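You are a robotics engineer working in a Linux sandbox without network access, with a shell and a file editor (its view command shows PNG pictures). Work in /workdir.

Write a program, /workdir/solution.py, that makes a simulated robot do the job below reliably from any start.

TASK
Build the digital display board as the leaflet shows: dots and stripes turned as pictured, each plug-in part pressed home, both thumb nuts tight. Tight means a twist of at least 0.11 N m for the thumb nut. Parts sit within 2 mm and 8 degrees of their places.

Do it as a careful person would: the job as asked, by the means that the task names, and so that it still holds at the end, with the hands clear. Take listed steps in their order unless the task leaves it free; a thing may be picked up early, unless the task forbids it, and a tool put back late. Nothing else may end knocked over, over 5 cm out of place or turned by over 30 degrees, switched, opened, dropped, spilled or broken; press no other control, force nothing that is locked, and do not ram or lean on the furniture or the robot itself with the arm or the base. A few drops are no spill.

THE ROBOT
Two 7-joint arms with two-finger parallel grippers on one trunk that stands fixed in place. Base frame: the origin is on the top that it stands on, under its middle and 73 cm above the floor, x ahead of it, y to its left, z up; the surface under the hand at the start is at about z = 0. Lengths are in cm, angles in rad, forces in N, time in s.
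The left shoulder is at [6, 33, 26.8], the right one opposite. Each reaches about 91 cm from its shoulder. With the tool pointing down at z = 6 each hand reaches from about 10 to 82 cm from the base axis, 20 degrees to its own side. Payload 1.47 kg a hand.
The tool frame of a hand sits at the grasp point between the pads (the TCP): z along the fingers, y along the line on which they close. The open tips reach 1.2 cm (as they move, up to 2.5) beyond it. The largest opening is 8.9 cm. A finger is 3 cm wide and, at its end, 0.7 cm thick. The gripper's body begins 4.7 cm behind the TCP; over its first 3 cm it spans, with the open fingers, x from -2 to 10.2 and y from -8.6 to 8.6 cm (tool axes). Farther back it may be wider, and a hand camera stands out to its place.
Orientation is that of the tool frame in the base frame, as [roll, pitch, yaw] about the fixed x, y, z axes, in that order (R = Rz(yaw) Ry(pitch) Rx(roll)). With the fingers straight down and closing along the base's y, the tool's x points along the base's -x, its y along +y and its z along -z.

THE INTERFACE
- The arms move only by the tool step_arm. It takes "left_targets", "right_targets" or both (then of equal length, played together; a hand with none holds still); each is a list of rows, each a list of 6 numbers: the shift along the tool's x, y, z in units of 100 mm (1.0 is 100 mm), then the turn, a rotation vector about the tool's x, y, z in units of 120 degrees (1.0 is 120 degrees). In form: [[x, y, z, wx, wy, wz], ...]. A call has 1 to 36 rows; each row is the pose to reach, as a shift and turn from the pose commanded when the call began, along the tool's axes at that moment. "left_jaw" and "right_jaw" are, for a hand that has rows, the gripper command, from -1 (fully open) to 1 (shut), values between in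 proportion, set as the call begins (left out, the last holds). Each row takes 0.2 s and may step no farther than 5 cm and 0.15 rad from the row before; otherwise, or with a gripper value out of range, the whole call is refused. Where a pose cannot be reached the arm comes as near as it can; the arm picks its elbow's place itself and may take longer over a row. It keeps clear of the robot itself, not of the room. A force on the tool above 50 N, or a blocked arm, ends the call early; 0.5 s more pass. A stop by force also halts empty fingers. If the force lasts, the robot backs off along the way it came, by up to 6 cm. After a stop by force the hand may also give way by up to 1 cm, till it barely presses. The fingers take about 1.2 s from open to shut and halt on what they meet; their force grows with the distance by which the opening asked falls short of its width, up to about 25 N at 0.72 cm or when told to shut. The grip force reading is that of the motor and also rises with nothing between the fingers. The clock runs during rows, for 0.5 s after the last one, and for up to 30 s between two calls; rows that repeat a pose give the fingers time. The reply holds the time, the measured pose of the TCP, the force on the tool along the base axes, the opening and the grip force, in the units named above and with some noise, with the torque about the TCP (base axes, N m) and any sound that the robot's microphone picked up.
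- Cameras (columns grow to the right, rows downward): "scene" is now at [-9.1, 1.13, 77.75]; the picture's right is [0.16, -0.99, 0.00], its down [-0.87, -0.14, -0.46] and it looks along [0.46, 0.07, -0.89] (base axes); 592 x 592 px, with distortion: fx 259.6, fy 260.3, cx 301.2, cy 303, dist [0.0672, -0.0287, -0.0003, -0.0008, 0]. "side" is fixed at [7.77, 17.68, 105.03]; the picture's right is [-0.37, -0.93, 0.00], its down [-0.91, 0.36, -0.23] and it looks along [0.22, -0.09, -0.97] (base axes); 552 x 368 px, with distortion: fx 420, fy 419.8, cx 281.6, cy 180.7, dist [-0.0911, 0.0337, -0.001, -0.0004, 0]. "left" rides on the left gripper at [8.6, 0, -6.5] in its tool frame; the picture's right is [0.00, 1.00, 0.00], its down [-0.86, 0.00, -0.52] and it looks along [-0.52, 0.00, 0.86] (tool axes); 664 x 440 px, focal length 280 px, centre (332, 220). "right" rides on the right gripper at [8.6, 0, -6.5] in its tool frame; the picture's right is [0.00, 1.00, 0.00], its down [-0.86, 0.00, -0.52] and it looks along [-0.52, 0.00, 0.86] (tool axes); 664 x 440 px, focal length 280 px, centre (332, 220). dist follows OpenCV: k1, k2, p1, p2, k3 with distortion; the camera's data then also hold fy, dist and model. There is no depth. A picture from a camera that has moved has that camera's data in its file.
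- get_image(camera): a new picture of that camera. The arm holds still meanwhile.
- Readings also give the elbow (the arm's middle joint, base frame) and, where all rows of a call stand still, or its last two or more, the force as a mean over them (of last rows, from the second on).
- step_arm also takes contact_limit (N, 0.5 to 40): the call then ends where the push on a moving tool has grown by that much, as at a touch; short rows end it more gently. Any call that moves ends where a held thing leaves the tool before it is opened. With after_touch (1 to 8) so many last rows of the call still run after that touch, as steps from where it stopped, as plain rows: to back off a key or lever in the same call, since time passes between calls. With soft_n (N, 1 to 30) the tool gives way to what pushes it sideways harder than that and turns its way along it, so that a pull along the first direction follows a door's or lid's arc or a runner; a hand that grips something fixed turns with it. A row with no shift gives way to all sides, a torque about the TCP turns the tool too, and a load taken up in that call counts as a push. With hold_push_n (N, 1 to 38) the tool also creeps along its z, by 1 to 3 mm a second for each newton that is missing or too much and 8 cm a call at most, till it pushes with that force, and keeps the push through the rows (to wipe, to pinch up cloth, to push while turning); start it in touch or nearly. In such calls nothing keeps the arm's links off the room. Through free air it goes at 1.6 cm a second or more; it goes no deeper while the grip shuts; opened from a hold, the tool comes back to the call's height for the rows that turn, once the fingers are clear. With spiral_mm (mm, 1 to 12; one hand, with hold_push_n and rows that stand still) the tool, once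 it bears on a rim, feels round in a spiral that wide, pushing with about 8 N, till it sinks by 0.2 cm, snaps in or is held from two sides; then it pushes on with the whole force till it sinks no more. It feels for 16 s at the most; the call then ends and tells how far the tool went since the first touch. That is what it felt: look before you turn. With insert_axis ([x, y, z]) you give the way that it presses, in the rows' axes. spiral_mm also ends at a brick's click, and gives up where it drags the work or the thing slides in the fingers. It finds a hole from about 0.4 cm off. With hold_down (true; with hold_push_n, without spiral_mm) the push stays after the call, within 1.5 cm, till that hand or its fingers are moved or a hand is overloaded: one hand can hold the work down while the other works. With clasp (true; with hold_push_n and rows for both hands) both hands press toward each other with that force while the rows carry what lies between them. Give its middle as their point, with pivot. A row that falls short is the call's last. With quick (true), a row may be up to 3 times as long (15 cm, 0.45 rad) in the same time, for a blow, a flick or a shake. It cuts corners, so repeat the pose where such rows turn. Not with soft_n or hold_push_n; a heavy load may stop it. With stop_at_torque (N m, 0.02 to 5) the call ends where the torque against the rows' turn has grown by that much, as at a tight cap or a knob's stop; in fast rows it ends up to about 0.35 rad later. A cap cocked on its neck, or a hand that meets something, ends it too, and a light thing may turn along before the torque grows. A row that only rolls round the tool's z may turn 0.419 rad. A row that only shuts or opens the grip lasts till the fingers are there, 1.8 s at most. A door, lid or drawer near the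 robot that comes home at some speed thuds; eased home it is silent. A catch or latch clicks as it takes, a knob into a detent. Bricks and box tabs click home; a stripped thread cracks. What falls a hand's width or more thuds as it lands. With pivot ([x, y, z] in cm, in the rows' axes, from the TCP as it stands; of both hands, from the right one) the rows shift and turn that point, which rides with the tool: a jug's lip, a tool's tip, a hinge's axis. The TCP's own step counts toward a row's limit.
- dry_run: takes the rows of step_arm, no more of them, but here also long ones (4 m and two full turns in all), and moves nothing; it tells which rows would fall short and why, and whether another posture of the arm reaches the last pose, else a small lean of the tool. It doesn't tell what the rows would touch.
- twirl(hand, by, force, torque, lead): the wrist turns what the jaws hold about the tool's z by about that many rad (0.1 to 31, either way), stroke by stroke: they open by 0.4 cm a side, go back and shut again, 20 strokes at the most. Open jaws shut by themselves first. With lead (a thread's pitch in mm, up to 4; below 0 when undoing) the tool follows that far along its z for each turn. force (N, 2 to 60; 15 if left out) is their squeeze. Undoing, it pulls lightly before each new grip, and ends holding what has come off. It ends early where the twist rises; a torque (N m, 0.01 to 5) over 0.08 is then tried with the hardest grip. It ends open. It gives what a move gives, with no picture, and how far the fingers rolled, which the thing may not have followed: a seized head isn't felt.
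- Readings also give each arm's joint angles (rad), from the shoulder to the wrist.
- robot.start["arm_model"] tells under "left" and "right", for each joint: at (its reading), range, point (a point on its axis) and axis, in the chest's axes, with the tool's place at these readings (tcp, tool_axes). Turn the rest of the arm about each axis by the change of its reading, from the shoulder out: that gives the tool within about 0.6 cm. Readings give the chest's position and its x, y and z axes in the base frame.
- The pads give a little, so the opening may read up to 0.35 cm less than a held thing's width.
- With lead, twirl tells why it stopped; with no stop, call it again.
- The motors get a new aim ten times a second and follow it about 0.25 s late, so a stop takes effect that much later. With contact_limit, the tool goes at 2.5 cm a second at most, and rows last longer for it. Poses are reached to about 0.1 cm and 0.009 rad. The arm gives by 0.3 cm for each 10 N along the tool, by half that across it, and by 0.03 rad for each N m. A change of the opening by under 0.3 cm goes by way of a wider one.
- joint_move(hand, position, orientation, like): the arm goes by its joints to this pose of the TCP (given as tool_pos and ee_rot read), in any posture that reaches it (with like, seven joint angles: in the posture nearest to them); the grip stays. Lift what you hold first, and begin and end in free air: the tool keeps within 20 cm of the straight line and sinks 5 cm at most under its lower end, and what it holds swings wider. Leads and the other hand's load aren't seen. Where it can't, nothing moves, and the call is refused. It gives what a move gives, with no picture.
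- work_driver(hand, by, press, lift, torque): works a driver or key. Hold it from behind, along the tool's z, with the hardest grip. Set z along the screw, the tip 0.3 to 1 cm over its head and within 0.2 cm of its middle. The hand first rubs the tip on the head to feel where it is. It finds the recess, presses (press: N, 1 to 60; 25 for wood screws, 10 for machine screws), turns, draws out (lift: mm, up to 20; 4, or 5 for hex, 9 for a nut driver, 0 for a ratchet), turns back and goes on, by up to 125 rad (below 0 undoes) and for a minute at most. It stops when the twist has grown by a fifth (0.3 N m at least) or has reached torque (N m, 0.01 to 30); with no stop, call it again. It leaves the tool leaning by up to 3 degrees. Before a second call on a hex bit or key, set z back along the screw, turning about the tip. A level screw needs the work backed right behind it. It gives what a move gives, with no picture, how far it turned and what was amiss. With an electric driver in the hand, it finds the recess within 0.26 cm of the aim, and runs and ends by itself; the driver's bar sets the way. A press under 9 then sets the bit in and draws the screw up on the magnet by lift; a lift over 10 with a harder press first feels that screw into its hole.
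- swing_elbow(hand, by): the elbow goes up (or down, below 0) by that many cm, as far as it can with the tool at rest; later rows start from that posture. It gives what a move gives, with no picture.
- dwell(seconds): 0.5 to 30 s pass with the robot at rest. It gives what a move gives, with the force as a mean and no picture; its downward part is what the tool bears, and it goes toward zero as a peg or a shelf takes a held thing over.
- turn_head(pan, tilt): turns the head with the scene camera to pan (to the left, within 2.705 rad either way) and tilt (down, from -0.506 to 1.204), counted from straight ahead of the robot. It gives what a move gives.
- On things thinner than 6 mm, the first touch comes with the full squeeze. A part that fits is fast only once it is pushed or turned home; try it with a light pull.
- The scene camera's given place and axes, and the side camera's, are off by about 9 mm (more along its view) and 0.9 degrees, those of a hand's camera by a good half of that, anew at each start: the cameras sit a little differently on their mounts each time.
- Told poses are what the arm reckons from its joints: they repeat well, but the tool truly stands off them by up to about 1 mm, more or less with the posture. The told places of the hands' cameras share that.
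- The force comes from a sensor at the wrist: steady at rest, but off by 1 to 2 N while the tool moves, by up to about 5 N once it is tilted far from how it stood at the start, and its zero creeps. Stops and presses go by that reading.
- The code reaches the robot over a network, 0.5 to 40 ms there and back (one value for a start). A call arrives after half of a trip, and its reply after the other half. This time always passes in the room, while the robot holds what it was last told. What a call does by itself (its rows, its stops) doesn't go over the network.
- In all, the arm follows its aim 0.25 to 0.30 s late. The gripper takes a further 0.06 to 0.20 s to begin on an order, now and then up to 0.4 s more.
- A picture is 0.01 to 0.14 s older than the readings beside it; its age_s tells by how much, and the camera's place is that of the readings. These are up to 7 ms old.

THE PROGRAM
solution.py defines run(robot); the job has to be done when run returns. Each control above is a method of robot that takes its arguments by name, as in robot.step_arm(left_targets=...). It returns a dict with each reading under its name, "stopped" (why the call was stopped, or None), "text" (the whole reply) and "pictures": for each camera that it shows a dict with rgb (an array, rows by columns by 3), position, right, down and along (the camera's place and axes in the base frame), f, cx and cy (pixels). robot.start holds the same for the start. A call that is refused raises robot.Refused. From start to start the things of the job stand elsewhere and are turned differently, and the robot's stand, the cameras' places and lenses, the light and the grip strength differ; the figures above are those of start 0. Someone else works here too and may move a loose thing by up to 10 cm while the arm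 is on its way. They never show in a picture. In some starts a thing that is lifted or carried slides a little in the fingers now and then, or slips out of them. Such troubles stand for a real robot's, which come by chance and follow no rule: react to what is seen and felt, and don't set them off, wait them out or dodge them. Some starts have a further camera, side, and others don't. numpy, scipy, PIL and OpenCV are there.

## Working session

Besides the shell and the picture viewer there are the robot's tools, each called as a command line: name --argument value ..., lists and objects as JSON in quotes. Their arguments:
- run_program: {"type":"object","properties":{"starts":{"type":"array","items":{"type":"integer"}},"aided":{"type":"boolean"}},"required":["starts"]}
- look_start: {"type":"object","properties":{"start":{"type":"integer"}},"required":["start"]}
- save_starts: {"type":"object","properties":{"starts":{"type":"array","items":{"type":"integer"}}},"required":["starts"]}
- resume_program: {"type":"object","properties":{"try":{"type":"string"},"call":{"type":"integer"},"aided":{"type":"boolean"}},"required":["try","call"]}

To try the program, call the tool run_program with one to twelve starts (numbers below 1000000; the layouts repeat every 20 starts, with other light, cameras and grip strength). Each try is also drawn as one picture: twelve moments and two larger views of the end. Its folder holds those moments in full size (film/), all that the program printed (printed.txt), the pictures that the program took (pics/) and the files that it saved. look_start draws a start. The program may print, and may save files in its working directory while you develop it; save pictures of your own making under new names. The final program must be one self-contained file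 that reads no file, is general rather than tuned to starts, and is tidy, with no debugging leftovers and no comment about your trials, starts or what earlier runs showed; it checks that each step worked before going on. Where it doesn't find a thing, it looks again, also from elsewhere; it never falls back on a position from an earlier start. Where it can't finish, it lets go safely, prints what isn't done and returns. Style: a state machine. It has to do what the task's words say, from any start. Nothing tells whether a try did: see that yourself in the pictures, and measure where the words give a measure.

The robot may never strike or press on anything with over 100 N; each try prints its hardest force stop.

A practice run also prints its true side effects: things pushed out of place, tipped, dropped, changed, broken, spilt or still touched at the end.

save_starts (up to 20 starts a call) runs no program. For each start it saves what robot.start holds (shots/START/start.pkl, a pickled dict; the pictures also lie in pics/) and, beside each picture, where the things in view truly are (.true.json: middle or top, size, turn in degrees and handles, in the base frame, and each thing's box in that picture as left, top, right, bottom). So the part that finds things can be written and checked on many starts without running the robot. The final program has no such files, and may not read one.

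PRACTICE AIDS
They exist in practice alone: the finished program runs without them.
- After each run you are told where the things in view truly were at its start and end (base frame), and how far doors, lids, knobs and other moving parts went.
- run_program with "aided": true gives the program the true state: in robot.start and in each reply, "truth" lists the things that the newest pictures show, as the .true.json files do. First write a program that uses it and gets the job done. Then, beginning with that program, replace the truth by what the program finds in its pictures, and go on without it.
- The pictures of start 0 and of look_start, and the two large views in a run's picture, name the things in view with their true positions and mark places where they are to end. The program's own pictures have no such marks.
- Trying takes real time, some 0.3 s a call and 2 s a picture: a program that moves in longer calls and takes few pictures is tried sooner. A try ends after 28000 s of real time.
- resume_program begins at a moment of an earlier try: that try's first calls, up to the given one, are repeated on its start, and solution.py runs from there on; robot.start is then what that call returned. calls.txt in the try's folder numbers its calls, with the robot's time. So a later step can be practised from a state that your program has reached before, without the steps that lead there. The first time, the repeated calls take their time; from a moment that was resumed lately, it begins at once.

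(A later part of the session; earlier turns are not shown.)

```bash
cd /workdir && cat src/l_job.py | sed -n 420,560p; cat src/k_hand.py
```

```text
        if abs(proud) > 0.2:
            raise Trouble("the part does not go home" if proud > 0 else "the part is not in its seat")
        self.hints.pop()
        return self.settle()

    def on_align(self):
        """A capacitor's pins have play in their slot, so see where its stripe points."""
        seat, table, place = self.seat, self.table, self.place_of(self.seat)
        self.views = self.look_at(apply(place, seat.kind.middle), self.rig.busy, facing=[heading(-place[:3, 0])])
        self.check_board(self.views)
        self.part, place = table.stripe(self.views, seat.kind, self.place_of(seat)), self.place_of(seat)
        turn = heading((inv(place) @ self.part.pose)[:3, 0])
        note("align", round(turn, 1), round(self.part.share, 2), (self.part.pose - place)[:3, 3].round(2))
        if abs(turn) < STRIPE_PLAY and self.part.share > 0.45:
            table.seated[seat] = seat.place
            return State.CHOOSE
        self.part.pose, self.pressed = place @ pose(R=rot(Z, turn)), abs(turn) > 45
        table.loose.append(self.part)
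        self.moves += 1
        self.update_room()
        move = Planner(self.rig, table, self.part).best_move([self.part.pose], [place], arms=self.arms)
        if not move or self.pressed or self.part.share < 0.45 or self.moves > MOST_MOVES:
            raise Trouble("the stripe does not point to the left")
        self.move = replace(move, twists=True)
        return State.PICK

    def on_twist(self):
        """Turn a part straight where it stands in its socket."""
        move, arm = self.move, self.move.arm
        turn = np.radians(heading((inv(move.start) @ move.goal)[:3, 0]))
        arm.follow(through([arm.aim, nudged(arm.aim, move.start[:3, 3], np.r_[0, 0, 0, turn * Z])[0]], 0.1, 0.03), rest=3, stop_at_torque=0.2)
        note("twist", round(np.degrees(turn), 1), arm.torque)
        let_go(arm)
        self.table.loose.remove(self.part)
        self.snapped = False
        return State.PRESS

    def on_tighten(self):
        """Turn a nut down until the twist at the wrist rises to the torque asked for."""
        seat, table, kind = self.seat, self.table, self.seat.kind
        width, foot = kind.size[0], table.seated[seat][2, 3]

        def tool(R):
            return pose(self.place_of(seat)[:3, 3] * [1, 1, 0] + (foot + 0.17 + fingertip(width)) * Z, R)

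        options = [(arm.reach_cost(tool(downward(side))) + (arm is not self.rig.busy), arm, side) for arm in self.arms for side in range(0, 360, 45)]
        _, arm, side = min(options, key=lambda option: option[0])
        self.use(arm).approach(shifted(tool(downward(side)), HOVER * Z), [tool(downward(side))], width + 1.0)
        self.check_board([arm.look()])
        for _ in range(5):
            T = tool(downward(heading(arm.pose[:3, 0])))
            arm.glide(T, step=0.3, rest=1, contact_limit=5)
            if np.linalg.norm(arm.pose[:3, 3] - T[:3, 3]) > 0.3:
                raise Trouble("the fingers met something beside the nut")
            reply = self.rig.call("twirl", hand=arm.name, by=31, lead=10 * THREAD_PITCH, torque=NUT_TORQUE)
            arm.aim = arm.pose
            rolled = re.search(r"fingers rolled: (-?[\d.]+)", reply["text"])
            foot = max(TIGHT_NUT, foot - (abs(float(rolled[1])) if rolled else 0) * THREAD_PITCH / (2 * np.pi))
            table.seated[seat] = shifted(seat.place, (foot - seat.place[2, 3]) * Z)
            if reply["stopped"]:
                break
        arm.glide(shifted(arm.aim, 3 * Z), step=0.7, rest=1)
        views = [arm.look()]
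        self.check_board(views)
        down = shifted(seat.place, (TIGHT_NUT - seat.place[2, 3]) * Z)
        del table.seated[seat]
        seen = table.shows(views, kind, table.board @ down)
        table.seated[seat] = down if seen else shifted(seat.place, (foot - seat.place[2, 3]) * Z)
        if not reply["stopped"]:
            table.loose.append(Part(kind, table.board @ table.seated.pop(seat) @ kind.turned(rot(X, 180)), True, match=SURE, share=1))
            raise Trouble("the nut spins without taking the thread, so it is to be turned over")
        if "torque" not in reply["stopped"] or not seen:
            raise Trouble(f"the nut is not tight yet ({reply['stopped']})")
        self.tight.add(seat)
        return State.CHOOSE

    def on_final_check(self):
        """Look over the board once more. A part in the open that doesn't show in its seat is checked again."""
        table = self.table
        views = self.look_at(apply(table.board, [0, -2.5, SOCKET_TOP]))
        self.check_board(views)
        for seat in SEATS:
            if seat not in self.checked and seat.place[1, 3] < 0:
                self.checked.add(seat)
                del table.seated[seat]
                shown = table.shows(views, seat.kind, self.place_of(seat))
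                if not shown or seat.kind.striped:
                    self.seat, self.snapped, self.pressed = seat, False, False
                    return State.ALIGN if shown else State.VERIFY
                table.seated[seat] = seat.place
        return State.FINISH

    # -- when something goes wrong, and at the end

    def on_recover(self):
        """Put down what is held and get clear, then take stock."""
        arm = self.rig.busy
        if arm and arm.other.out and arm.other.parked is not None:
            self.park(arm.other)
        self.rig.call("dwell", seconds=1.5)
        if arm and arm.held and arm.opening > 0.12:
            self.put_downs += 1 if arm.holds(arm.held_width) else MOST_PUT_DOWNS + 1
            planner = Planner(self.rig, self.table, self.part)
            onward = self.put_downs <= MOST_PUT_DOWNS and planner.carry_on(self.move, None)
            if onward:
                self.move = onward
                return State.SET_DOWN
            self.hints.append(empty_hand(arm, planner.free_spots()))
        if arm:
            arm.aim = arm.pose
            if arm.held or arm.headroom(arm.pose) < -0.2:
                let_go(arm, rise=1.5)
            arm.rise()
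        if self.setbacks >= MOST_SETBACKS:
            return State.FINISH
        return State.FIND_BOARD if not self.table else State.CALIBRATE if len(self.board_views) < 2 else State.CHOOSE

    def on_finish(self):
        left = [seat.label for seat in SEATS if not self.table or seat not in self.table.seated or (seat.kind.name == "nut" and seat not in self.tight)]
        print("Not done: " + ", ".join(left) if left else "The board is built.")
        arm = self.rig.busy
        if arm and arm.held:
            let_go(arm)
        if arm:
            self.park(arm)
        return State.DONE


def note(*words):
    pass


def run(robot):
    cv2.setNumThreads(1)
    Job(robot).run()

# ----------------------------------------------------------------------------
# What a hand does with a part
# ----------------------------------------------------------------------------

HOVER, GIVE = 2.2, 0.035  # how far above a part the hand checks its aim; how far the arm gives for each newton
FIRST_PUSH, PRYING_FORCE, HEAVIEST_PART = 9.0, 15.0, 0.85


def viewpoints(arm, point, side, height, lean, slant, width):
    """Two tool poses whose camera sees a point from about that height, `slant` degrees off the vertical."""
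    T = looking(point, (height - point[2]) / np.cos(np.radians(slant)), side, lean, CAMERA_TILT - lean - slant)
    T = shifted(T, max(0, -arm.headroom(T, width)) * Z)
    return [shifted(T, way * 4.5 * T[:3, 1]) for way in (1, -1)]


def look_at(arm, point, side=None, close=True, facing=()):
    """Two views of what lies round a point; if that can be done, slanted ones of faces with the headings `facing`, or else from `side`."""
    styles = [(12.5, 0, 14), (14, 12, 0), (17, 25, -20)] if close else [(21, 22, 3), (21, 30, -25)]
    width = FULL_OPENING if close else 0
    trials = [(style, range(0, 360, 30)) for style in styles]
    if side is not None:
        trials.insert(0, (styles[0], [side]))
    if facing:
        trials.insert(0, ((12, -8, 38), [face + off for face in facing for off in range(-40, 41, 20)]))
    for style, sides in trials:
        pairs = [viewpoints(arm, point, side, *style, width) for side in sides]
        try:
            way = arm.travel_to_any([sorted(pair, key=lambda T: np.linalg.norm(T[:3, 3] - arm.aim[:3, 3])) for pair in pairs], width)
        except NoWay:
            continue
        first = arm.look()
        arm.travel(way[1])
        return [first, arm.look()]
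    raise NoWay(f"the {arm.name} camera can't get a view of {point.round(0)}")


def sink(arm, start, depth, force):
    """Go straight down from a pose, slowly where things may meet, till the depth or the force is reached."""
    steps, step = [0.0], 0.08 if force > 6 else 0.06
    while steps[-1] < depth:
        steps.append(min(depth, steps[-1] + (0.25 if 0.9 < steps[-1] < depth - 1 else step)))
    arm.follow([shifted(start, -down * Z) for down in steps[1:]], contact_limit=force, rest=1)


def feel_for_hole(arm, force):
    """With the part on a rim, let the hand feel round in a spiral and push on where it sinks."""
    if not arm.stay(2, hold_push_n=force, spiral_mm=4, insert_axis=(-arm.aim[2, :3]).tolist()):
        arm.glide(shifted(arm.aim, 1.2 * Z), rest=2)
        arm.aim = arm.pose


def lift_off(arm, height, unloaded):
    """Lift the held part a little. If something heavier hangs on to it, go back down and tell False."""
    low = arm.aim
    arm.glide(shifted(low, height * Z), step=0.3, rest=4)
    note("load", round(unloaded - arm.force[2], 2))
    if unloaded - arm.force[2] < HEAVIEST_PART:
        return True
    sink(arm, arm.aim, height, 4)
    return False


def pry(arm, foot, height, unloaded):
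    """Rock a stuck part about its foot, so that a fingertip levers its pins out. Tells whether it then lifts off."""
    low = arm.aim
    for axis in low[:3, :2].T:
        for T in nudged(low, foot, [np.r_[0, 0, 0, np.radians(degrees) * axis] for degrees in (25, -25)]):
            if np.isfinite(awkwardness(T[:3, :3]) + arm.strain(arm.joints, through([low, T]))[0]):
                arm.follow(through([low, T], 0.3, 0.06), rest=2, contact_limit=PRYING_FORCE)
                arm.follow(through([arm.aim, low], 0.3, 0.06), rest=2)
        if lift_off(arm, height, unloaded):
            return True
    return False


def let_go(arm, gap=TIGHT_GAP, rise=2.5):
    """Ease off, open the fingers a little and draw them back."""
    if np.linalg.norm(arm.pose[:3, 3] - arm.aim[:3, 3]) > 0.1:
        arm.follow([arm.pose])
    arm.held = None
    arm.stay(2, width=arm.opening + 2 * gap)
    arm.glide(shifted(arm.aim, 1.2 * way_out(arm.aim)), shifted(arm.aim, rise * way_out(arm.aim)), step=0.7, rest=1)


def empty_hand(arm, spots):
    """Set down whatever is between the fingers, at one of the spots if the arm gets there. Tells where."""
    arm.held_width = arm.opening
    with suppress(NoWay):
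        arm.travel_to_any([[pose(spot + height * Z, downward(side)) for height in (11, 3)] for spot in spots for side in range(0, 360, 90)])
    sink(arm, arm.aim, arm.headroom(arm.pose) + TALLEST + 1, 2)
    let_go(arm, 1.2)
    return arm.pose[:3, 3]


def show_foot(arm, hold, with_sides):
    """Hold a part out with its foot toward the other hand. Gives two views of it from end on, then those of its sides."""
    toward, viewer = np.copysign(90, arm.chain.shoulder[1]), arm.other
    arm.travel_to_any([[pose([x, 0, 19], rot(X, -toward) @ rot(Z, spin)) @ hold] for x in (30, 36) for spin in range(0, 360, 45)])
    foot = (arm.pose @ inv(hold))[:3, 3]

    def eye(distance, aside, above, roll):
        T = looking(foot, distance, toward + aside, 99 - above, 22)
        return nudged(T, foot, np.r_[0, 0, 0, np.radians(roll) * unit(foot - apply(T, CAMERA_PLACE))])[0]

    for near in (7, 9, 11):
        ways = [[eye(distance, aside, 13, roll) for distance, aside in ((near + 5, 0), (near, -5), (near, 5))] for roll in (0, 45, -45)]
        with suppress(NoWay):
            way = viewer.travel_to_any(ways, FULL_OPENING)
            break
    else:
        raise NoWay("the other hand can't get a view of the pins")
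    views = []
    for T in way[1:]:
        viewer.travel(T)
        views.append(viewer.look())
    for aside, above in ((30, 18), (0, 40), (-30, 18)) * with_sides:
        with suppress(NoWay):
            viewer.travel_to_any([[eye(near + 1.5, aside, above, roll)] for roll in (0, 45, -45)])
            views.append(viewer.look())
    viewer.travel(way[0])
    return views


def pin_tips(view, kind, T):
    """From end on the pins are bright spots on a plain foot: by how many degrees and how far they are off the pose T, and how plain they are."""
    step, turns = 0.02, np.arange(-90, 90, 3)
    grid = step * np.stack(np.meshgrid(*[np.arange(-70, 71)] * 2, [0]), -1)[:, :, 0]

    def plane(z):
        pixels = view.project(apply(T, grid + z * Z)).astype(np.float32)
        return cv2.GaussianBlur(cv2.remap(np.log(view.rgb.astype(np.float32) + 15), pixels, None, cv2.INTER_CUBIC), (0, 0), 1.5)

    def brush(radius):
        return cv2.getStructuringElement(cv2.MORPH_ELLIPSE, (2 * round(radius / step) + 1,) * 2)

    def tips(turn):
        return [rot(Z, turn) @ (pin.corners.mean(0) * [1, 1, 0]) for pin in kind.pins]

    spots = cv2.morphologyEx(plane(0).mean(2), cv2.MORPH_TOPHAT, np.ones((11, 11), np.uint8))
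    spots = np.maximum(cv2.GaussianBlur(spots, (0, 0), 1.2) - cv2.GaussianBlur(spots, (0, 0), 4), 0)
    foot, inside = cv2.morphologyEx(plane(PIN), cv2.MORPH_OPEN, brush(0.12)), brush(kind.half[0] - 0.12)
    mean, square = (cv2.filter2D(foot ** power, -1, inside / inside.sum()) for power in (1, 2))
    mottle = cv2.erode(np.sqrt(np.maximum(square - mean ** 2, 0).sum(2)), brush(0.06))
    fits = np.array([np.prod([cv2.warpAffine(spots, np.c_[np.eye(2), -tip[:2] / step], spots.shape) for tip in tips(turn)], 0) for turn in turns])
    fits = fits ** (1 / len(kind.pins)) * np.exp(-mottle / 0.2 - np.sum(grid ** 2, 2))
    k, i, j = np.unravel_index(fits.argmax(), fits.shape)
    weights = [spots ** 3 * np.exp(-np.sum((grid - grid[i, j] - tip) ** 2, 2) / 0.01) + 1e-12 for tip in tips(turns[k])]
    first, *_, last = (np.tensordot(weight, grid, 2) / weight.sum() for weight in weights)
    return heading(last - first), grid[i, j], fits[k, i, j]


def stripe_shows(views, kind, T, arm):
    """How much speaks for a capacitor's stripe being on the side where the pose T has it."""
    line = np.array([[-kind.half[0], y, z] for y in (-0.06, 0.06) for z in np.linspace(PIN + 0.15, PIN + 0.8 * kind.size[2], 8)])
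    line, base = apply(T, line), apply(T, [[0, y, PIN] for y in (-0.3, -0.2, 0.2, 0.3)])
    fingers, total = Shape(finger_solids(arm.opening)), 0.0
    for view in views:
        pale = np.log(view.smooth.min(2).ravel() + 15.0)
        paler = pale[view.offsets(view.project(line))] - np.median(pale[view.offsets(view.project(base))])
        facing = np.maximum(0, unit(view.eye[:3, 3] - line) @ -T[:3, 0] - 0.2)
        hidden = fingers.hides(apply(inv(arm.pose), line), apply(inv(arm.pose), view.eye[:3, 3]), 0.08)
        total += np.sum(facing * ~hidden * np.clip(paler - 0.5, -0.5, 0.5))
    return total


def turn_in_hand(views, kind, T, arm):
    """By how many degrees a round part that the arm holds is turned from the pose T; None if its pins don't show."""
    turns, shifts, plain = zip(*[pin_tips(view, kind, T) for view in views[:2]])
    note("pins", np.round(turns, 1), np.round(shifts, 2).tolist(), np.round(plain, 2))
    apart = wrap(turns[1] - turns[0], 180)
    if max(plain) < 0.09 or (abs(apart) > 10 and max(plain) < 1.5 * min(plain)):
        return None
    turn = turns[np.argmax(plain)] if abs(apart) > 10 else turns[0] + apart / 2
    if kind.striped:
        here, opposite = (stripe_shows(views, kind, T @ pose(shifts[np.argmax(plain)], rot(Z, turn + side)), arm) for side in (0, 180))
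        note("stripe", round(here, 1), round(opposite, 1))
        turn += 180 * (opposite > here + 0.5)
    return turn
```

```bash
cd /workdir && cat src/i_parts.py; cat src/h_scene.py
```

```text
# ----------------------------------------------------------------------------
# Finding the parts
# ----------------------------------------------------------------------------

SMALL_KINDS = [kind for kind in KINDS.values() if kind.name != "pane"]
PART_PAINTS = {PAINTS.index(paint) for kind in SMALL_KINDS for solid in kind.body.solids for paint in solid.paints}
PART_COSTS = COSTS[[look_of(paint, upward) for paint in PART_PAINTS for upward in (0, 1)]].min(0)
POSSIBLE, BELIEVABLE, SURE = 0.4, 0.7, 1.2


@dataclass(eq=False)
class Part:
    """A part as the pictures show it: `score` tells of its colours, `match` of those per pixel, `share` of its edges."""

    kind: Kind
    pose: np.ndarray
    leaning: bool = False
    score: float = 0.0
    match: float = 0.0
    share: float = 0.0
    inspected: bool = False

    middle = property(lambda self: apply(self.pose, self.kind.middle))
    thing = property(lambda self: (self.kind.shape, self.pose))
    belief = property(lambda self: self.match * self.share * (2 if self.kind.name == "cell" and self.share > 0.4 else 1))
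    merit = property(lambda self: self.score * (0.5 + self.share) * (0.9 if self.leaning else 1.05 if self.pose[2, 2] > 0.99 else 1))

    def telling_sides(self):
        """For a part on its side, the headings of the faces that tell which way round it lies."""
        if abs(self.pose[2, 2]) > 0.7 or self.kind.flips or (self.kind.spins > 1 and not self.kind.round):
            return []
        return [heading(self.pose[:3, 2]) + 180 * end for end in range(1 + self.kind.round)]

    def flip(self):
        self.pose = self.pose @ self.kind.turned(rot(X, 180))

    def overlaps(self, other):
        points = apply(inv(other.pose) @ self.pose, self.kind.body.skin(0.3)[0])
        return np.mean(other.kind.body.distance(points) < -0.05) > 0.1 or np.linalg.norm(self.middle - other.middle) < 0.4


def misfit(part, place):
    """How far a part's middle is from where it would be at a place, and by how many degrees it is turned from it."""
    kind = part.kind
    turn = min(np.linalg.norm(rotvec((inv(place @ T) @ part.pose)[:3, :3])) for T in kind.same)
    if kind.name == "buzzer" or kind.spins > 2:
        turn = min(turn, np.radians(min(angle_between((place @ T)[:3, 2], part.pose[:3, 2]) for T in kind.same)))
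    return part.middle - apply(place, kind.middle), np.degrees(turn)


class Relief:
    """The height of the things on the table, on a fine grid."""

    STEP, UNIT, CORNER, SIZE = 0.1, 0.025, np.array([-8.0, -68.0]), np.array([800, 1300])

    def __init__(self, things, under=None):
        self.heights = np.zeros(self.SIZE, np.uint8) if under is None else under.heights.copy()
        self.widened = {0: self.heights}
        for shape, T in things:
            for solid in shape.solids:
                if not solid.flat:
                    self._add(apply(T, solid.corners), solid.normals @ T[:3, :3].T, solid.offsets, T[:3, 3])

    def _add(self, corners, normals, offsets, origin):
        cells = (corners[:, :2] - self.CORNER) / self.STEP
        low, high = np.maximum(np.floor(cells.min(0)), 0).astype(int), np.minimum(np.ceil(cells.max(0)) + 1, self.SIZE).astype(int)
        if (high <= low).any():
            return
        mask = np.zeros(high - low, np.uint8)
        cv2.fillConvexPoly(mask, cv2.convexHull(np.round((cells - low)[:, ::-1] * 8).astype(np.int32)), 1, shift=3)
        places = (np.argwhere(mask) + low) * self.STEP + self.CORNER
        up = normals[:, 2] > 0.2
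        tops = (((offsets + normals @ origin)[up] - places @ normals[up, :2].T) / normals[up, 2]).min(1)
        window = self.heights[low[0]:high[0], low[1]:high[1]]
        window[mask > 0] = np.maximum(window[mask > 0], np.round(np.minimum(tops, corners[:, 2].max()) / self.UNIT).clip(0, 255))

    def cells(self, points):
        i, j = (np.clip((points[..., k] - self.CORNER[k]) / self.STEP + 0.5, 0, self.SIZE[k] - 1).astype(np.int32) for k in (0, 1))
        return i * np.int32(self.SIZE[1]) + j

    def over(self, cells, margin):
        """The greatest height within the margin round each cell; the least for a margin below 0."""
        n = round(margin / self.STEP)
        if n not in self.widened:
            brush = cv2.getStructuringElement(cv2.MORPH_ELLIPSE if abs(n) < 7 else cv2.MORPH_RECT, (2 * abs(n) + 1,) * 2)
            self.widened[n] = (cv2.dilate if n > 0 else cv2.erode)(self.heights, brush)
        return self.widened[n].ravel()[cells] * np.float32(self.UNIT)

    def at(self, points, margin=0.0):
        return self.over(self.cells(points), margin)

    def under_balls(self, centres, radii):
        """How far each of the spheres (... x k x 3) is above the things."""
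        cells = self.cells(centres)
        return np.stack([centres[..., k, 2] - np.maximum(self.over(cells[..., k], np.ceil(1.2 * r) / 2) + r, self.over(cells[..., k], np.ceil(r)) + 0.7 * r)
                         for k, r in enumerate(radii)], -1)


def best_views(views, point, radius, count):
    """The views that show the most of what lies round the point."""
    ring = point + np.c_[circle(0, 0, radius, 8), np.zeros(8)]
    worth = np.array([view.sees(ring).mean() ** 2 / np.sum((view.eye[:3, 3] - point) ** 2) for view in views])
    return [views[i] for i in np.argsort(-worth)[:count] if worth[i] >= 0.15 * worth.max()]


def around(things, point, radius):
    return [(shape, T) for shape, T in things if shape.distance(apply(inv(T), point)) < radius]


def lying_poses(kind, rest, point):
    """Poses of a part in one of its rests, round about a point of the surface that bears it."""
    upright = abs(rest[2, 2]) > 0.99
    turns = np.arange(0, 360 if not upright or kind.spins == 1 else 180, 20 if kind.body.radius < 1.6 else 15)
    steps = np.linspace(-0.5, 0.5, 3 if kind.body.radius < 1.3 else 5) * kind.body.radius
    if kind.round and upright:
        turns, steps = range(0, 360 // kind.spins, 90), np.linspace(-0.75, 0.75, 7)
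    poses = np.repeat([pose(point, rot(Z, turn)) @ rest for turn in turns], len(steps) ** 2, 0)
    poses[:, :2, 3] += np.tile([(x, y) for x in steps for y in steps], (len(turns), 1))
    return poses


def lookalikes(kind, T, leaning):
    """The poses in which the part's body fills the same room as at T; unless it leans, only those that rest as T does."""
    turns = range(0, 360 // kind.spins, 15 if kind.round else 180)
    spins = pose(), pose(R=rot(Z, 180))
    flips = [np.eye(3), rot(np.cross(T[2, :3], Z) + 1e-6 * X, 180) @ rot(Z, 180) if kind.round else rot(X, 180)][:2 - kind.flips]
    poses = np.array([T @ kind.turned(flip @ rot(Z, turn)) for turn in turns for flip in flips])
    if leaning:
        return poses
    rolls = kind.round and abs(T[2, 2]) < 0.1
    return poses[[rolls or any(other[2, :3] @ (T @ spin)[2, :3] > 0.98 for spin in spins) for other in poses]]


def play_of(kind, T, leaning, shift, turn):
    """How a part may move from T: a round one that lies on its side may also roll."""
    if leaning:
        return free(shift, turn)
    rolls = kind.round and kind.pins and abs(T[2, 2]) < 0.1
    return np.vstack([level(shift, turn), np.r_[0, 0, 0, turn * T[:3, 2]]])[:3 + bool(rolls)]


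def dot_shows(views, kind, T):
    """How plainly a part's dot shows near where the pose T has it, from 0 to about 5."""
    views = [view for view in views if unit(view.eye[:3, 3] - T[:3, 3]) @ T[:3, 2] > 0.3]
    if not kind.dotted or not views:
        return 0.0
    body, spot = kind.solids[0], kind.solids[-1]
    points = spot.corners.mean(0) + 0.05 * np.stack(np.meshgrid(*[np.arange(-6, 7)] * 2, [0]), -1)[:, :, 0]
    face, paint = (COSTS[look_of(PAINTS.index(solid.paints[-2]), 0.5)] for solid in (body, spot))
    colours = [view.colours.ravel()[view.offsets(view.project(apply(T, points)))] for view in views]
    gains = [(face[bins] - paint[bins]) * (kind.body.distance(points - 0.1 * Z) < 0) for bins in colours]
    return max(0.0, *[cv2.blur(gain, (4, 4)).max() for gain in gains])


def turned_round(views, kind, T):
    """Whether the views show the part's dot at the other end than the pose T has it."""
    return dot_shows(views, kind, T @ kind.turned(rot(Z, 180))) > dot_shows(views, kind, T) + 1


def hole_side(views, part):
    """Above 0 if a cap's hole shows at the end where its pose has it, below 0 if at the other."""
    core = np.vstack([circle(0, 0, radius, 12) for radius in (0.05, 0.11, 0.17)])
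    total = 0.0
    for view in views:
        facing = unit(view.eye[:3, 3] - part.middle) @ part.pose[:3, 2]
        shade, end = np.log(view.smooth[..., 0].ravel() + 15.0), part.kind.size[2] * (facing > 0)
        inner, rim = (shade[view.offsets(view.project(apply(part.pose, np.c_[points, np.full(len(points), end)])))] for points in (core, circle(0, 0, 0.42, 12)))
        total -= facing ** 3 * np.clip(np.median(rim) - np.quantile(inner, 0.2) - 0.3, -0.3, 0.3)
    return total


def weighed(views, kind, T, leaning, share):
    (score,), (area,) = likeness(views, kind.shape, T, min(0.07 * max(1, kind.body.radius / 3), 0.2), shaded=True)
    return Part(kind, T, leaning, score, score / (area + 1), share)


def fitted(views, kind, T, leaning, others):
    """The part that fits the pictures best near the pose T, either resting as in T or leaning on something."""
    play = play_of(kind, T, leaning, 0.2, 0.25 / max(kind.body.radius, 2))
    step = 0.2 * max(1, kind.body.radius / 4)
    T = climb(lambda poses: likeness(views, kind.body, poses, step)[0], T, apply(T, kind.middle), play, 7 if leaning else 4, 64 if leaning else 40)
    T = snug(views, kind.body, T, play / 2, (3, 2.5), others)[0]
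    poses = lookalikes(kind, T, leaning)
    parts = []
    for T in poses[np.argsort(-likeness(views, kind.shape, poses, step / 2.5, shaded=True)[0])[:1 if kind.round else 2]]:
        T, share = snug(views, kind.body, T, play_of(kind, T, leaning, 0.1, 0.1), (2, 1.5), others)
        parts.append(weighed(views, kind, T, leaning, share))
    return max(parts, key=lambda part: part.merit * (1 + 0.1 * dot_shows(views, kind, part.pose)))


def tumbled(views, part):
    """The best of many poses that are turned any way round about a part's middle."""
    moves = np.c_[RANDOM.normal(0, 0.15, (900, 3)), Rotation.random(900, RANDOM).as_rotvec()]
    poses = nudged(part.pose, part.middle, moves)
    return poses[likeness(views, part.kind.body, poses, 0.25)[0].argmax()]


def recognise(views, kinds, point, relief, others):
    """The parts that may explain the pictures round a point."""
    floors = {round(float(relief.at(point, margin)), 1) for margin in (-0.8, 0, 0.8)}
    starts = []
    for kind in kinds:
        for rest in kind.rests:
            for floor in floors:
                poses = lying_poses(kind, rest, np.r_[point[:2], floor])
                scores = likeness(views[:3], kind.body, poses, 0.3 if kind.body.radius < 1.5 else 0.42)[0]
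                starts.append((scores.max(), kind, poses[scores.argmax()]))
    starts = sorted(starts, key=lambda start: -start[0])[:5]
    starts = [(kind, T) for score, kind, T in starts if score > 0.6 * starts[0][0]]
    parts = [fitted(views, kind, T, False, others) for kind, T in starts]
    best = max(parts, key=lambda part: part.merit, default=None)
    if best and (around(others, best.middle, best.kind.body.radius + 0.7) or best.share < 0.55 < best.belief):
        parts += [fitted(views, kind, T, True, others) for kind, T in starts[:2]]
        best = max(parts, key=lambda part: part.merit)
        if 0.25 < best.belief < 1.5:
            parts.append(fitted(views, best.kind, tumbled(views, best), True, others))
    return parts


def plan_round(centre, length, width):
    return centre * [1, 1, 0] + np.stack(np.meshgrid(np.arange(-length, length, 0.25), np.arange(-width, width, 0.25), [0.0], indexing="ij"), -1)[:, :, 0]


class Table:
    """What is known of the things on the table."""

    def __init__(self, board):
        self.fixtures = {BOARD: board}
        self.loose, self.seated = [], {}
        self.blanks = []  # where a closer look found nothing

    board = property(lambda self: self.fixtures[BOARD])
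    parts = property(lambda self: self.loose + [Part(seat.kind, self.board @ place) for seat, place in self.seated.items()])

    def things(self, without=()):
        parts = sorted((part for part in self.parts if part not in without), key=lambda part: part.middle[2])
        return list(self.fixtures.items()) + [part.thing for part in parts]

    def relief(self, without=()):
        return Relief([thing for thing in self.things(without) if thing[0] is not LEAFLET])

    def find_fixtures(self, views):
        for shape, model, headings in ((LEAFLET, LEAFLET, range(-40, 41, 4)), (FOAM, FOAM, range(0, 360, 5)), (RACK, FULL_RACK, range(0, 360, 5))):
            self.fixtures.pop(shape, None)
            for view in views:
                view.expect(self.things())
            T, share = seek(views, model, headings)
            if share > 0.25:
                self.fixtures[shape] = T
        self.fixtures = dict(sorted(self.fixtures.items(), key=lambda item: item[0] is not LEAFLET))

    def adjust_fixture(self, shape, views):
        """Fit a fixture to new pictures, since each arm and posture has its own small error."""
        T = self.fixtures[shape]
        others = [part.thing for part in self.parts if shape.distance(apply(inv(T), part.middle)) < 2]
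        T, share = snug(views, shape, lined_up(views, shape, T, 0.45, others), level(0.08, 0.005), (2, 1.5), others)
        if share > 0.3:
            self.fixtures[shape] = T
        return share

    def follow_fixture(self, shape, views):
        """Find a fixture that has been moved."""
        T = self.fixtures.pop(shape)
        for view in views:
            view.expect(list(self.fixtures.items()))
        found, share = seek(views, shape)
        self.fixtures[shape] = found if share > 0.4 else T
        note("follow", share)
        return share > 0.4

    def map(self, views):
        """Find all the things anew."""
        self.loose = []
        if self.adjust_fixture(BOARD, best_views(views, self.board[:3, 3], 6, 4)) < 0.3:
            self.follow_fixture(BOARD, views)
        self.find_fixtures(views)
        self.find_missing(views, plan_round(self.board[:3, 3], 30, 48))

    def find_missing(self, views, places):
        self.find_at_home(views)
        self.find_parts(views, places)
        if self.missing():
            self.find_parts(views, places, keen=True)

    def doubtful(self):
        """The parts not yet seen from close by that may be taken for what they are not."""
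        def spare(kind):
            return self.count(kind) > sum(seat.kind is kind for seat in SEATS)

        return sorted((part for part in self.loose if not part.inspected and (part.belief < SURE or spare(part.kind))), key=lambda part: part.belief)

    def unseated(self):
        """The small kinds of which parts may still lie about."""
        return [kind for kind in SMALL_KINDS if any(seat.kind is kind and seat not in self.seated for seat in SEATS)]

    def count(self, kind):
        return sum(part.kind is kind and part.belief > SURE for part in self.loose) + sum(seat.kind is kind for seat in self.seated)

    def missing(self):
        return [kind for kind in SMALL_KINDS if self.count(kind) < sum(seat.kind is kind for seat in SEATS)]

    def _admit(self, part, keen=False):
        """Take a part into the map. If such a part is missing a fair likeness will do, and with `keen` a poor one."""
        if part.kind in self.missing() or part.kind not in SMALL_KINDS:
            credible = part.belief > BELIEVABLE or (keen and (part.belief > POSSIBLE or (part.share > 0.5 and part.match > 0.25)))
        else:
            rivals = [other.belief for other in self.loose if other.kind is part.kind]
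            credible = part.belief > SURE and (keen or part.belief > min([2 * SURE] + rivals))
        if not credible or any(part.overlaps(other) for other in self.parts):
            return False
        self.loose.append(part)
        return True

    def _likeliest(self, parts, upward=Z):
        """The best of the parts that may explain the same pixels. A nut is taken to have its top toward `upward`."""
        missing = self.missing()
        best = max(parts, key=lambda part: part.merit * (1 if part.kind in missing else 0.65))
        if best.kind.name == "nut" and best.pose[:3, 2] @ upward < 0:
            best.flip()
        return best

    def _expect(self, views):
        for view in views:
            view.expect(list(self.fixtures.items()))
            for part in self.parts:
                view.overlook(part.kind.shape.solids, part.pose)

    def find_at_home(self, views):
        """Look for parts where the rack keeps them."""
        for name, home in HOMES.items():
            kind = KINDS[name]
            if RACK in self.fixtures and not self.count(kind):
                T, rack, leaning = self.fixtures[RACK] @ home, [(RACK, self.fixtures[RACK])], name != "pane"
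                near = best_views(views, T[:3, 3], kind.body.radius / 2, 4)
                self._expect(near)
                found = fitted(near, kind, T, leaning, rack), self._sighting(near, kind, T, level(0.15, 0.03), rack, leaning)
                self._admit(self._likeliest(found), keen=leaning)

    def find_parts(self, views, places, keen=False):
        """Add the parts that the views show at the places (n x m x 3), wherever the known things leave pixels unexplained."""
        self._expect(views)
        ground = Relief([thing for thing in self.fixtures.items() if thing[0] is not LEAFLET])
        points = places + (ground.at(places)[..., None] + 0.65) * Z
        lookups = []
        for view in views:
            at = view.offsets(view.project(points))
            weight = ~view.blocked.ravel()[at] * (20 / np.linalg.norm(points - view.eye[:3, 3], axis=2)) ** 4
            lookups.append((view, at, weight.astype(np.float32)))
        untried = (STAND.distance(points) > 0.6) & (points[..., 0] > 1)
        seen = sum(weight for *_, weight in lookups) + 0.1
        for _ in range(4 + places.size // 4000):
            odd = sum(weight * np.clip(view.ground.ravel()[at] - PART_COSTS[view.bins.ravel()[at]], -2, 4) for view, at, weight in lookups)
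            odd = cv2.GaussianBlur(odd / seen, (0, 0), 1.3) * untried
            if odd.max() < (0.5 if keen else 1.2):
                break
            point = points.reshape(-1, 3)[odd.argmax()]
            untried &= np.linalg.norm(points - point, axis=2) > 0.8
            kinds = [kind for kind in self.unseated() if kind in self.missing() or not (keen or kind.name == "cell")]
            found = recognise(best_views(views, point, 1.0, 4), kinds, point, ground, around(self.things(), point, 4))
            part = found and self._likeliest(found)
            if part and (part.belief > SURE or all(np.linalg.norm(part.middle - blank) > 1.2 for blank in self.blanks)) and self._admit(part, keen):
                for view in views:
                    view.overlook(part.kind.shape.solids, part.pose)

    def review(self, views, part, afresh=False):
        """Fit a known part to new pictures; `afresh` also weighs its other rests. Gives None and forgets it if it's gone."""
        self.loose.remove(part)
        self._expect(views)
        others = around(self.things(), part.middle, 2 + part.kind.body.radius)
        found = [fitted(views, part.kind, part.pose, part.leaning, others)]
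        if part.kind in SMALL_KINDS and (afresh or found[0].belief < SURE):
            ground = Relief([thing for thing in self.fixtures.items() if thing[0] is not LEAFLET])
            found += recognise(views, [part.kind] if found[0].belief > 1.5 else self.unseated(), part.middle, ground, others)
            if self._likeliest(found).belief < SURE:
                found += recognise(views, self.missing(), part.middle, ground, others)
        best = self._likeliest(found, part.pose[:3, 2] if part.kind.name == "nut" else Z)
        best.inspected = afresh
        if best.kind.name.endswith(" cap") and hole_side(views, best) < 0:
            best.flip()
        if best.kind.name == "buzzer" and min(best.pose[2, 2], part.pose[2, 2]) > 0.97:  # its pins are hidden
            best.pose = best.pose @ pose(R=rot(Z, heading(part.pose[:3, 0]) - heading(best.pose[:3, 0])))
        note("review", part.kind.name, "->", best.kind.name, best.middle.round(2), f"up {best.pose[2, 2]:.2f} yaw {heading(best.pose[:3, 0]):.0f} m {best.match:.1f} s {best.share:.2f} l {best.leaning:d}",
             "moved", (best.middle - part.middle).round(2))
        if self._admit(best, keen=True):
            return best
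        self.blanks += [part.middle] * afresh
        return None

    def _sighting(self, views, kind, T, play, others, leaning=False):
        T, share = snug(views, kind.body, T, play, (4, 3, 2, 1.5), others)
        return weighed(views, kind, T, leaning, share)

    def track(self, part, T, view, earlier):
        """Where a part is that was last seen at T, from a new view and earlier ones; None if it has moved."""
        self.loose.remove(part)
        self._expect([view])
        others = around(self.things(), part.middle, 2 + part.kind.body.radius)
        self.loose.append(part)
        seen = self._sighting([view], part.kind, T, level(0.12, 0.02), others)
        note("track", (seen.pose - T)[:3, 3].round(2), f"m {seen.match:.1f} s {seen.share:.2f}")
        if seen.match < 0.3 or seen.share < 0.3 or turned_round([view], part.kind, seen.pose):
            return None
        if earlier:
            return snug([view, *earlier], part.kind.body, seen.pose, np.vstack([level(0.05, 0.02), 0.03 * np.eye(6)[2]]), (2, 1.5), others)[0]
        return seen.pose

    def stripe(self, views, kind, T):
        """The capacitor that stands at about the pose T, turned as the views of its stripe show it."""
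        self._expect(views)
        others, play = around(self.things(), T[:3, 3], 3), np.diag([0.06, 0.06, 0.02, 0.015, 0.015, 0.1])
        return max((self._sighting(views, kind, T @ pose(R=rot(Z, turn)), play, others) for turn in [*range(-36, 37, 9), 180]), key=lambda part: part.score)

    def shows(self, views, kind, T):
        """Whether the views show a part of that kind at the pose T."""
        self._expect(views)
        seen = self._sighting(views, kind, T, level(0.06, 0.02), around(self.things(), T[:3, 3], 2 + kind.body.radius))
        note("shows", (seen.pose - T)[:3, 3].round(2), f"m {seen.match:.1f} s {seen.share:.2f}")
        return seen.match > -0.3 and seen.share > 0.45 and np.linalg.norm((seen.pose - T)[:3, 3]) < 0.18

# ----------------------------------------------------------------------------
# Finding the fixtures
# ----------------------------------------------------------------------------

FACING_ROBOT = rot(Z, -90)
PLAN_STEP = 0.5
PLAN = np.stack(np.meshgrid(np.arange(-5, 70, PLAN_STEP), np.arange(-65, 60, PLAN_STEP), [0.0], indexing="ij"), -1)[:, :, 0]


def rough_board(pictures):
    """Where pictures of any camera show a green board with a navy rim, or None."""
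    green, navy, bare = np.zeros((3, *PLAN.shape[:2]), np.float32)
    for picture in pictures:
        local = apply(inv(told_pose(picture)), PLAN + 1.3 * Z)
        flat = local[..., :2] / np.maximum(local[..., 2:], 1)
        square = np.sum(flat ** 2, -1, keepdims=True)
        k1, k2 = picture.get("dist", (0, 0))[:2]
        pixels = flat * (1 + k1 * square + k2 * square ** 2) * picture["f"] + [picture["cx"], picture["cy"]]
        pixels = np.where((square < 2.2) & (local[..., 2:] > 1), pixels, -9).astype(np.float32)
        colour = log_colour(np.asarray(picture["rgb"]))
        a, b = cv2.split(cv2.remap(colour[..., :2] - colour_cast(colour), pixels, None, cv2.INTER_LINEAR))
        green += (a < -0.15) & (b > 0.05)
        navy += (a < -0.08) & (b < -0.15)
        bare += (a > 0.13) & (b > 0.18)

    def within(layer, length, width):
        size = int(length / PLAN_STEP) | 1, int(width / PLAN_STEP) | 1
        return cv2.boxFilter(layer, -1, size, normalize=False, borderType=cv2.BORDER_CONSTANT) * PLAN_STEP ** 2

    score = (2 * within(green, 19, 12) - within(green, 29, 20) + 2 * (within(navy, 24, 14) - within(navy, 17, 10))
             - within(bare, 22, 12))
    return pose(PLAN.reshape(-1, 3)[score.argmax()], FACING_ROBOT) if score.max() > 25 else None


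def evidence(views, paint, z):
    """For each point of the plan at the height z, how much better the paint explains it than what is known so far."""
    total, count = np.zeros((2, *PLAN.shape[:2]), np.float32)
    for view in views:
        at = view.offsets(view.project(PLAN + z * Z))
        bins = view.bins.ravel()[at]
        weight = (bins != BLIND) * (20 / np.linalg.norm(PLAN - view.eye[:3, 3], axis=2)) ** 4
        total += weight * (view.ground.ravel()[at] - COSTS[look_of(paint, 1), bins])
        count += weight
    return total / (count + 0.05)


def seek(views, shape, headings=range(0, 360, 5)):
    """Where a large thing stands on the table, and the share of its edges that are found there."""
    points, areas, paints = shape.skin(0.5)
    low = (areas[:, 2] > 0) & (points[:, 2] < 4)
    layers = {layer: evidence(views, *layer) for layer in set(zip(paints[low], np.round(points[low, 2] + 0.01)))}
    half = int(np.linalg.norm(points[low], axis=1).max() / PLAN_STEP) + 6
    starts = []
    for degrees in headings:
        cells = np.round(points @ rot(Z, degrees)[:2].T / PLAN_STEP).astype(int) + half
        score = 0
        for (paint, z), layer in layers.items():
            stencil = np.zeros((2 * half + 1, 2 * half + 1), np.float32)
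            chosen = low & (paints == paint) & (np.round(points[:, 2] + 0.01) == z)
            np.add.at(stencil, tuple(cells[chosen].T), areas[chosen, 2])
            stencil -= 0.8 * cv2.GaussianBlur(stencil, (0, 0), 3)
            score = score + cv2.filter2D(layer, -1, stencil, borderType=cv2.BORDER_CONSTANT)
        starts.append((score.max(), pose(PLAN.reshape(-1, 3)[score.argmax()], rot(Z, degrees))))
    fits = []
    for _ in range(2):
        if starts:
            T = max(starts, key=lambda start: start[0])[1]
            starts = [start for start in starts if angle_between(start[1][:3, 0], T[:3, 0]) > 45]
            near = sorted(views, key=lambda view: -view.sees(apply(T, points[low][::7])).sum())[:5]
            T = climb(lambda poses: likeness(near, shape, poses, 0.6)[0], T, T[:3, 3], level(0.5, 0.04), 6, 60)
            fits.append(snug(near, shape, T, level(0.3, 0.02), (5, 3, 2, 1.5)))
    return max(fits, key=lambda fit: fit[1])
```

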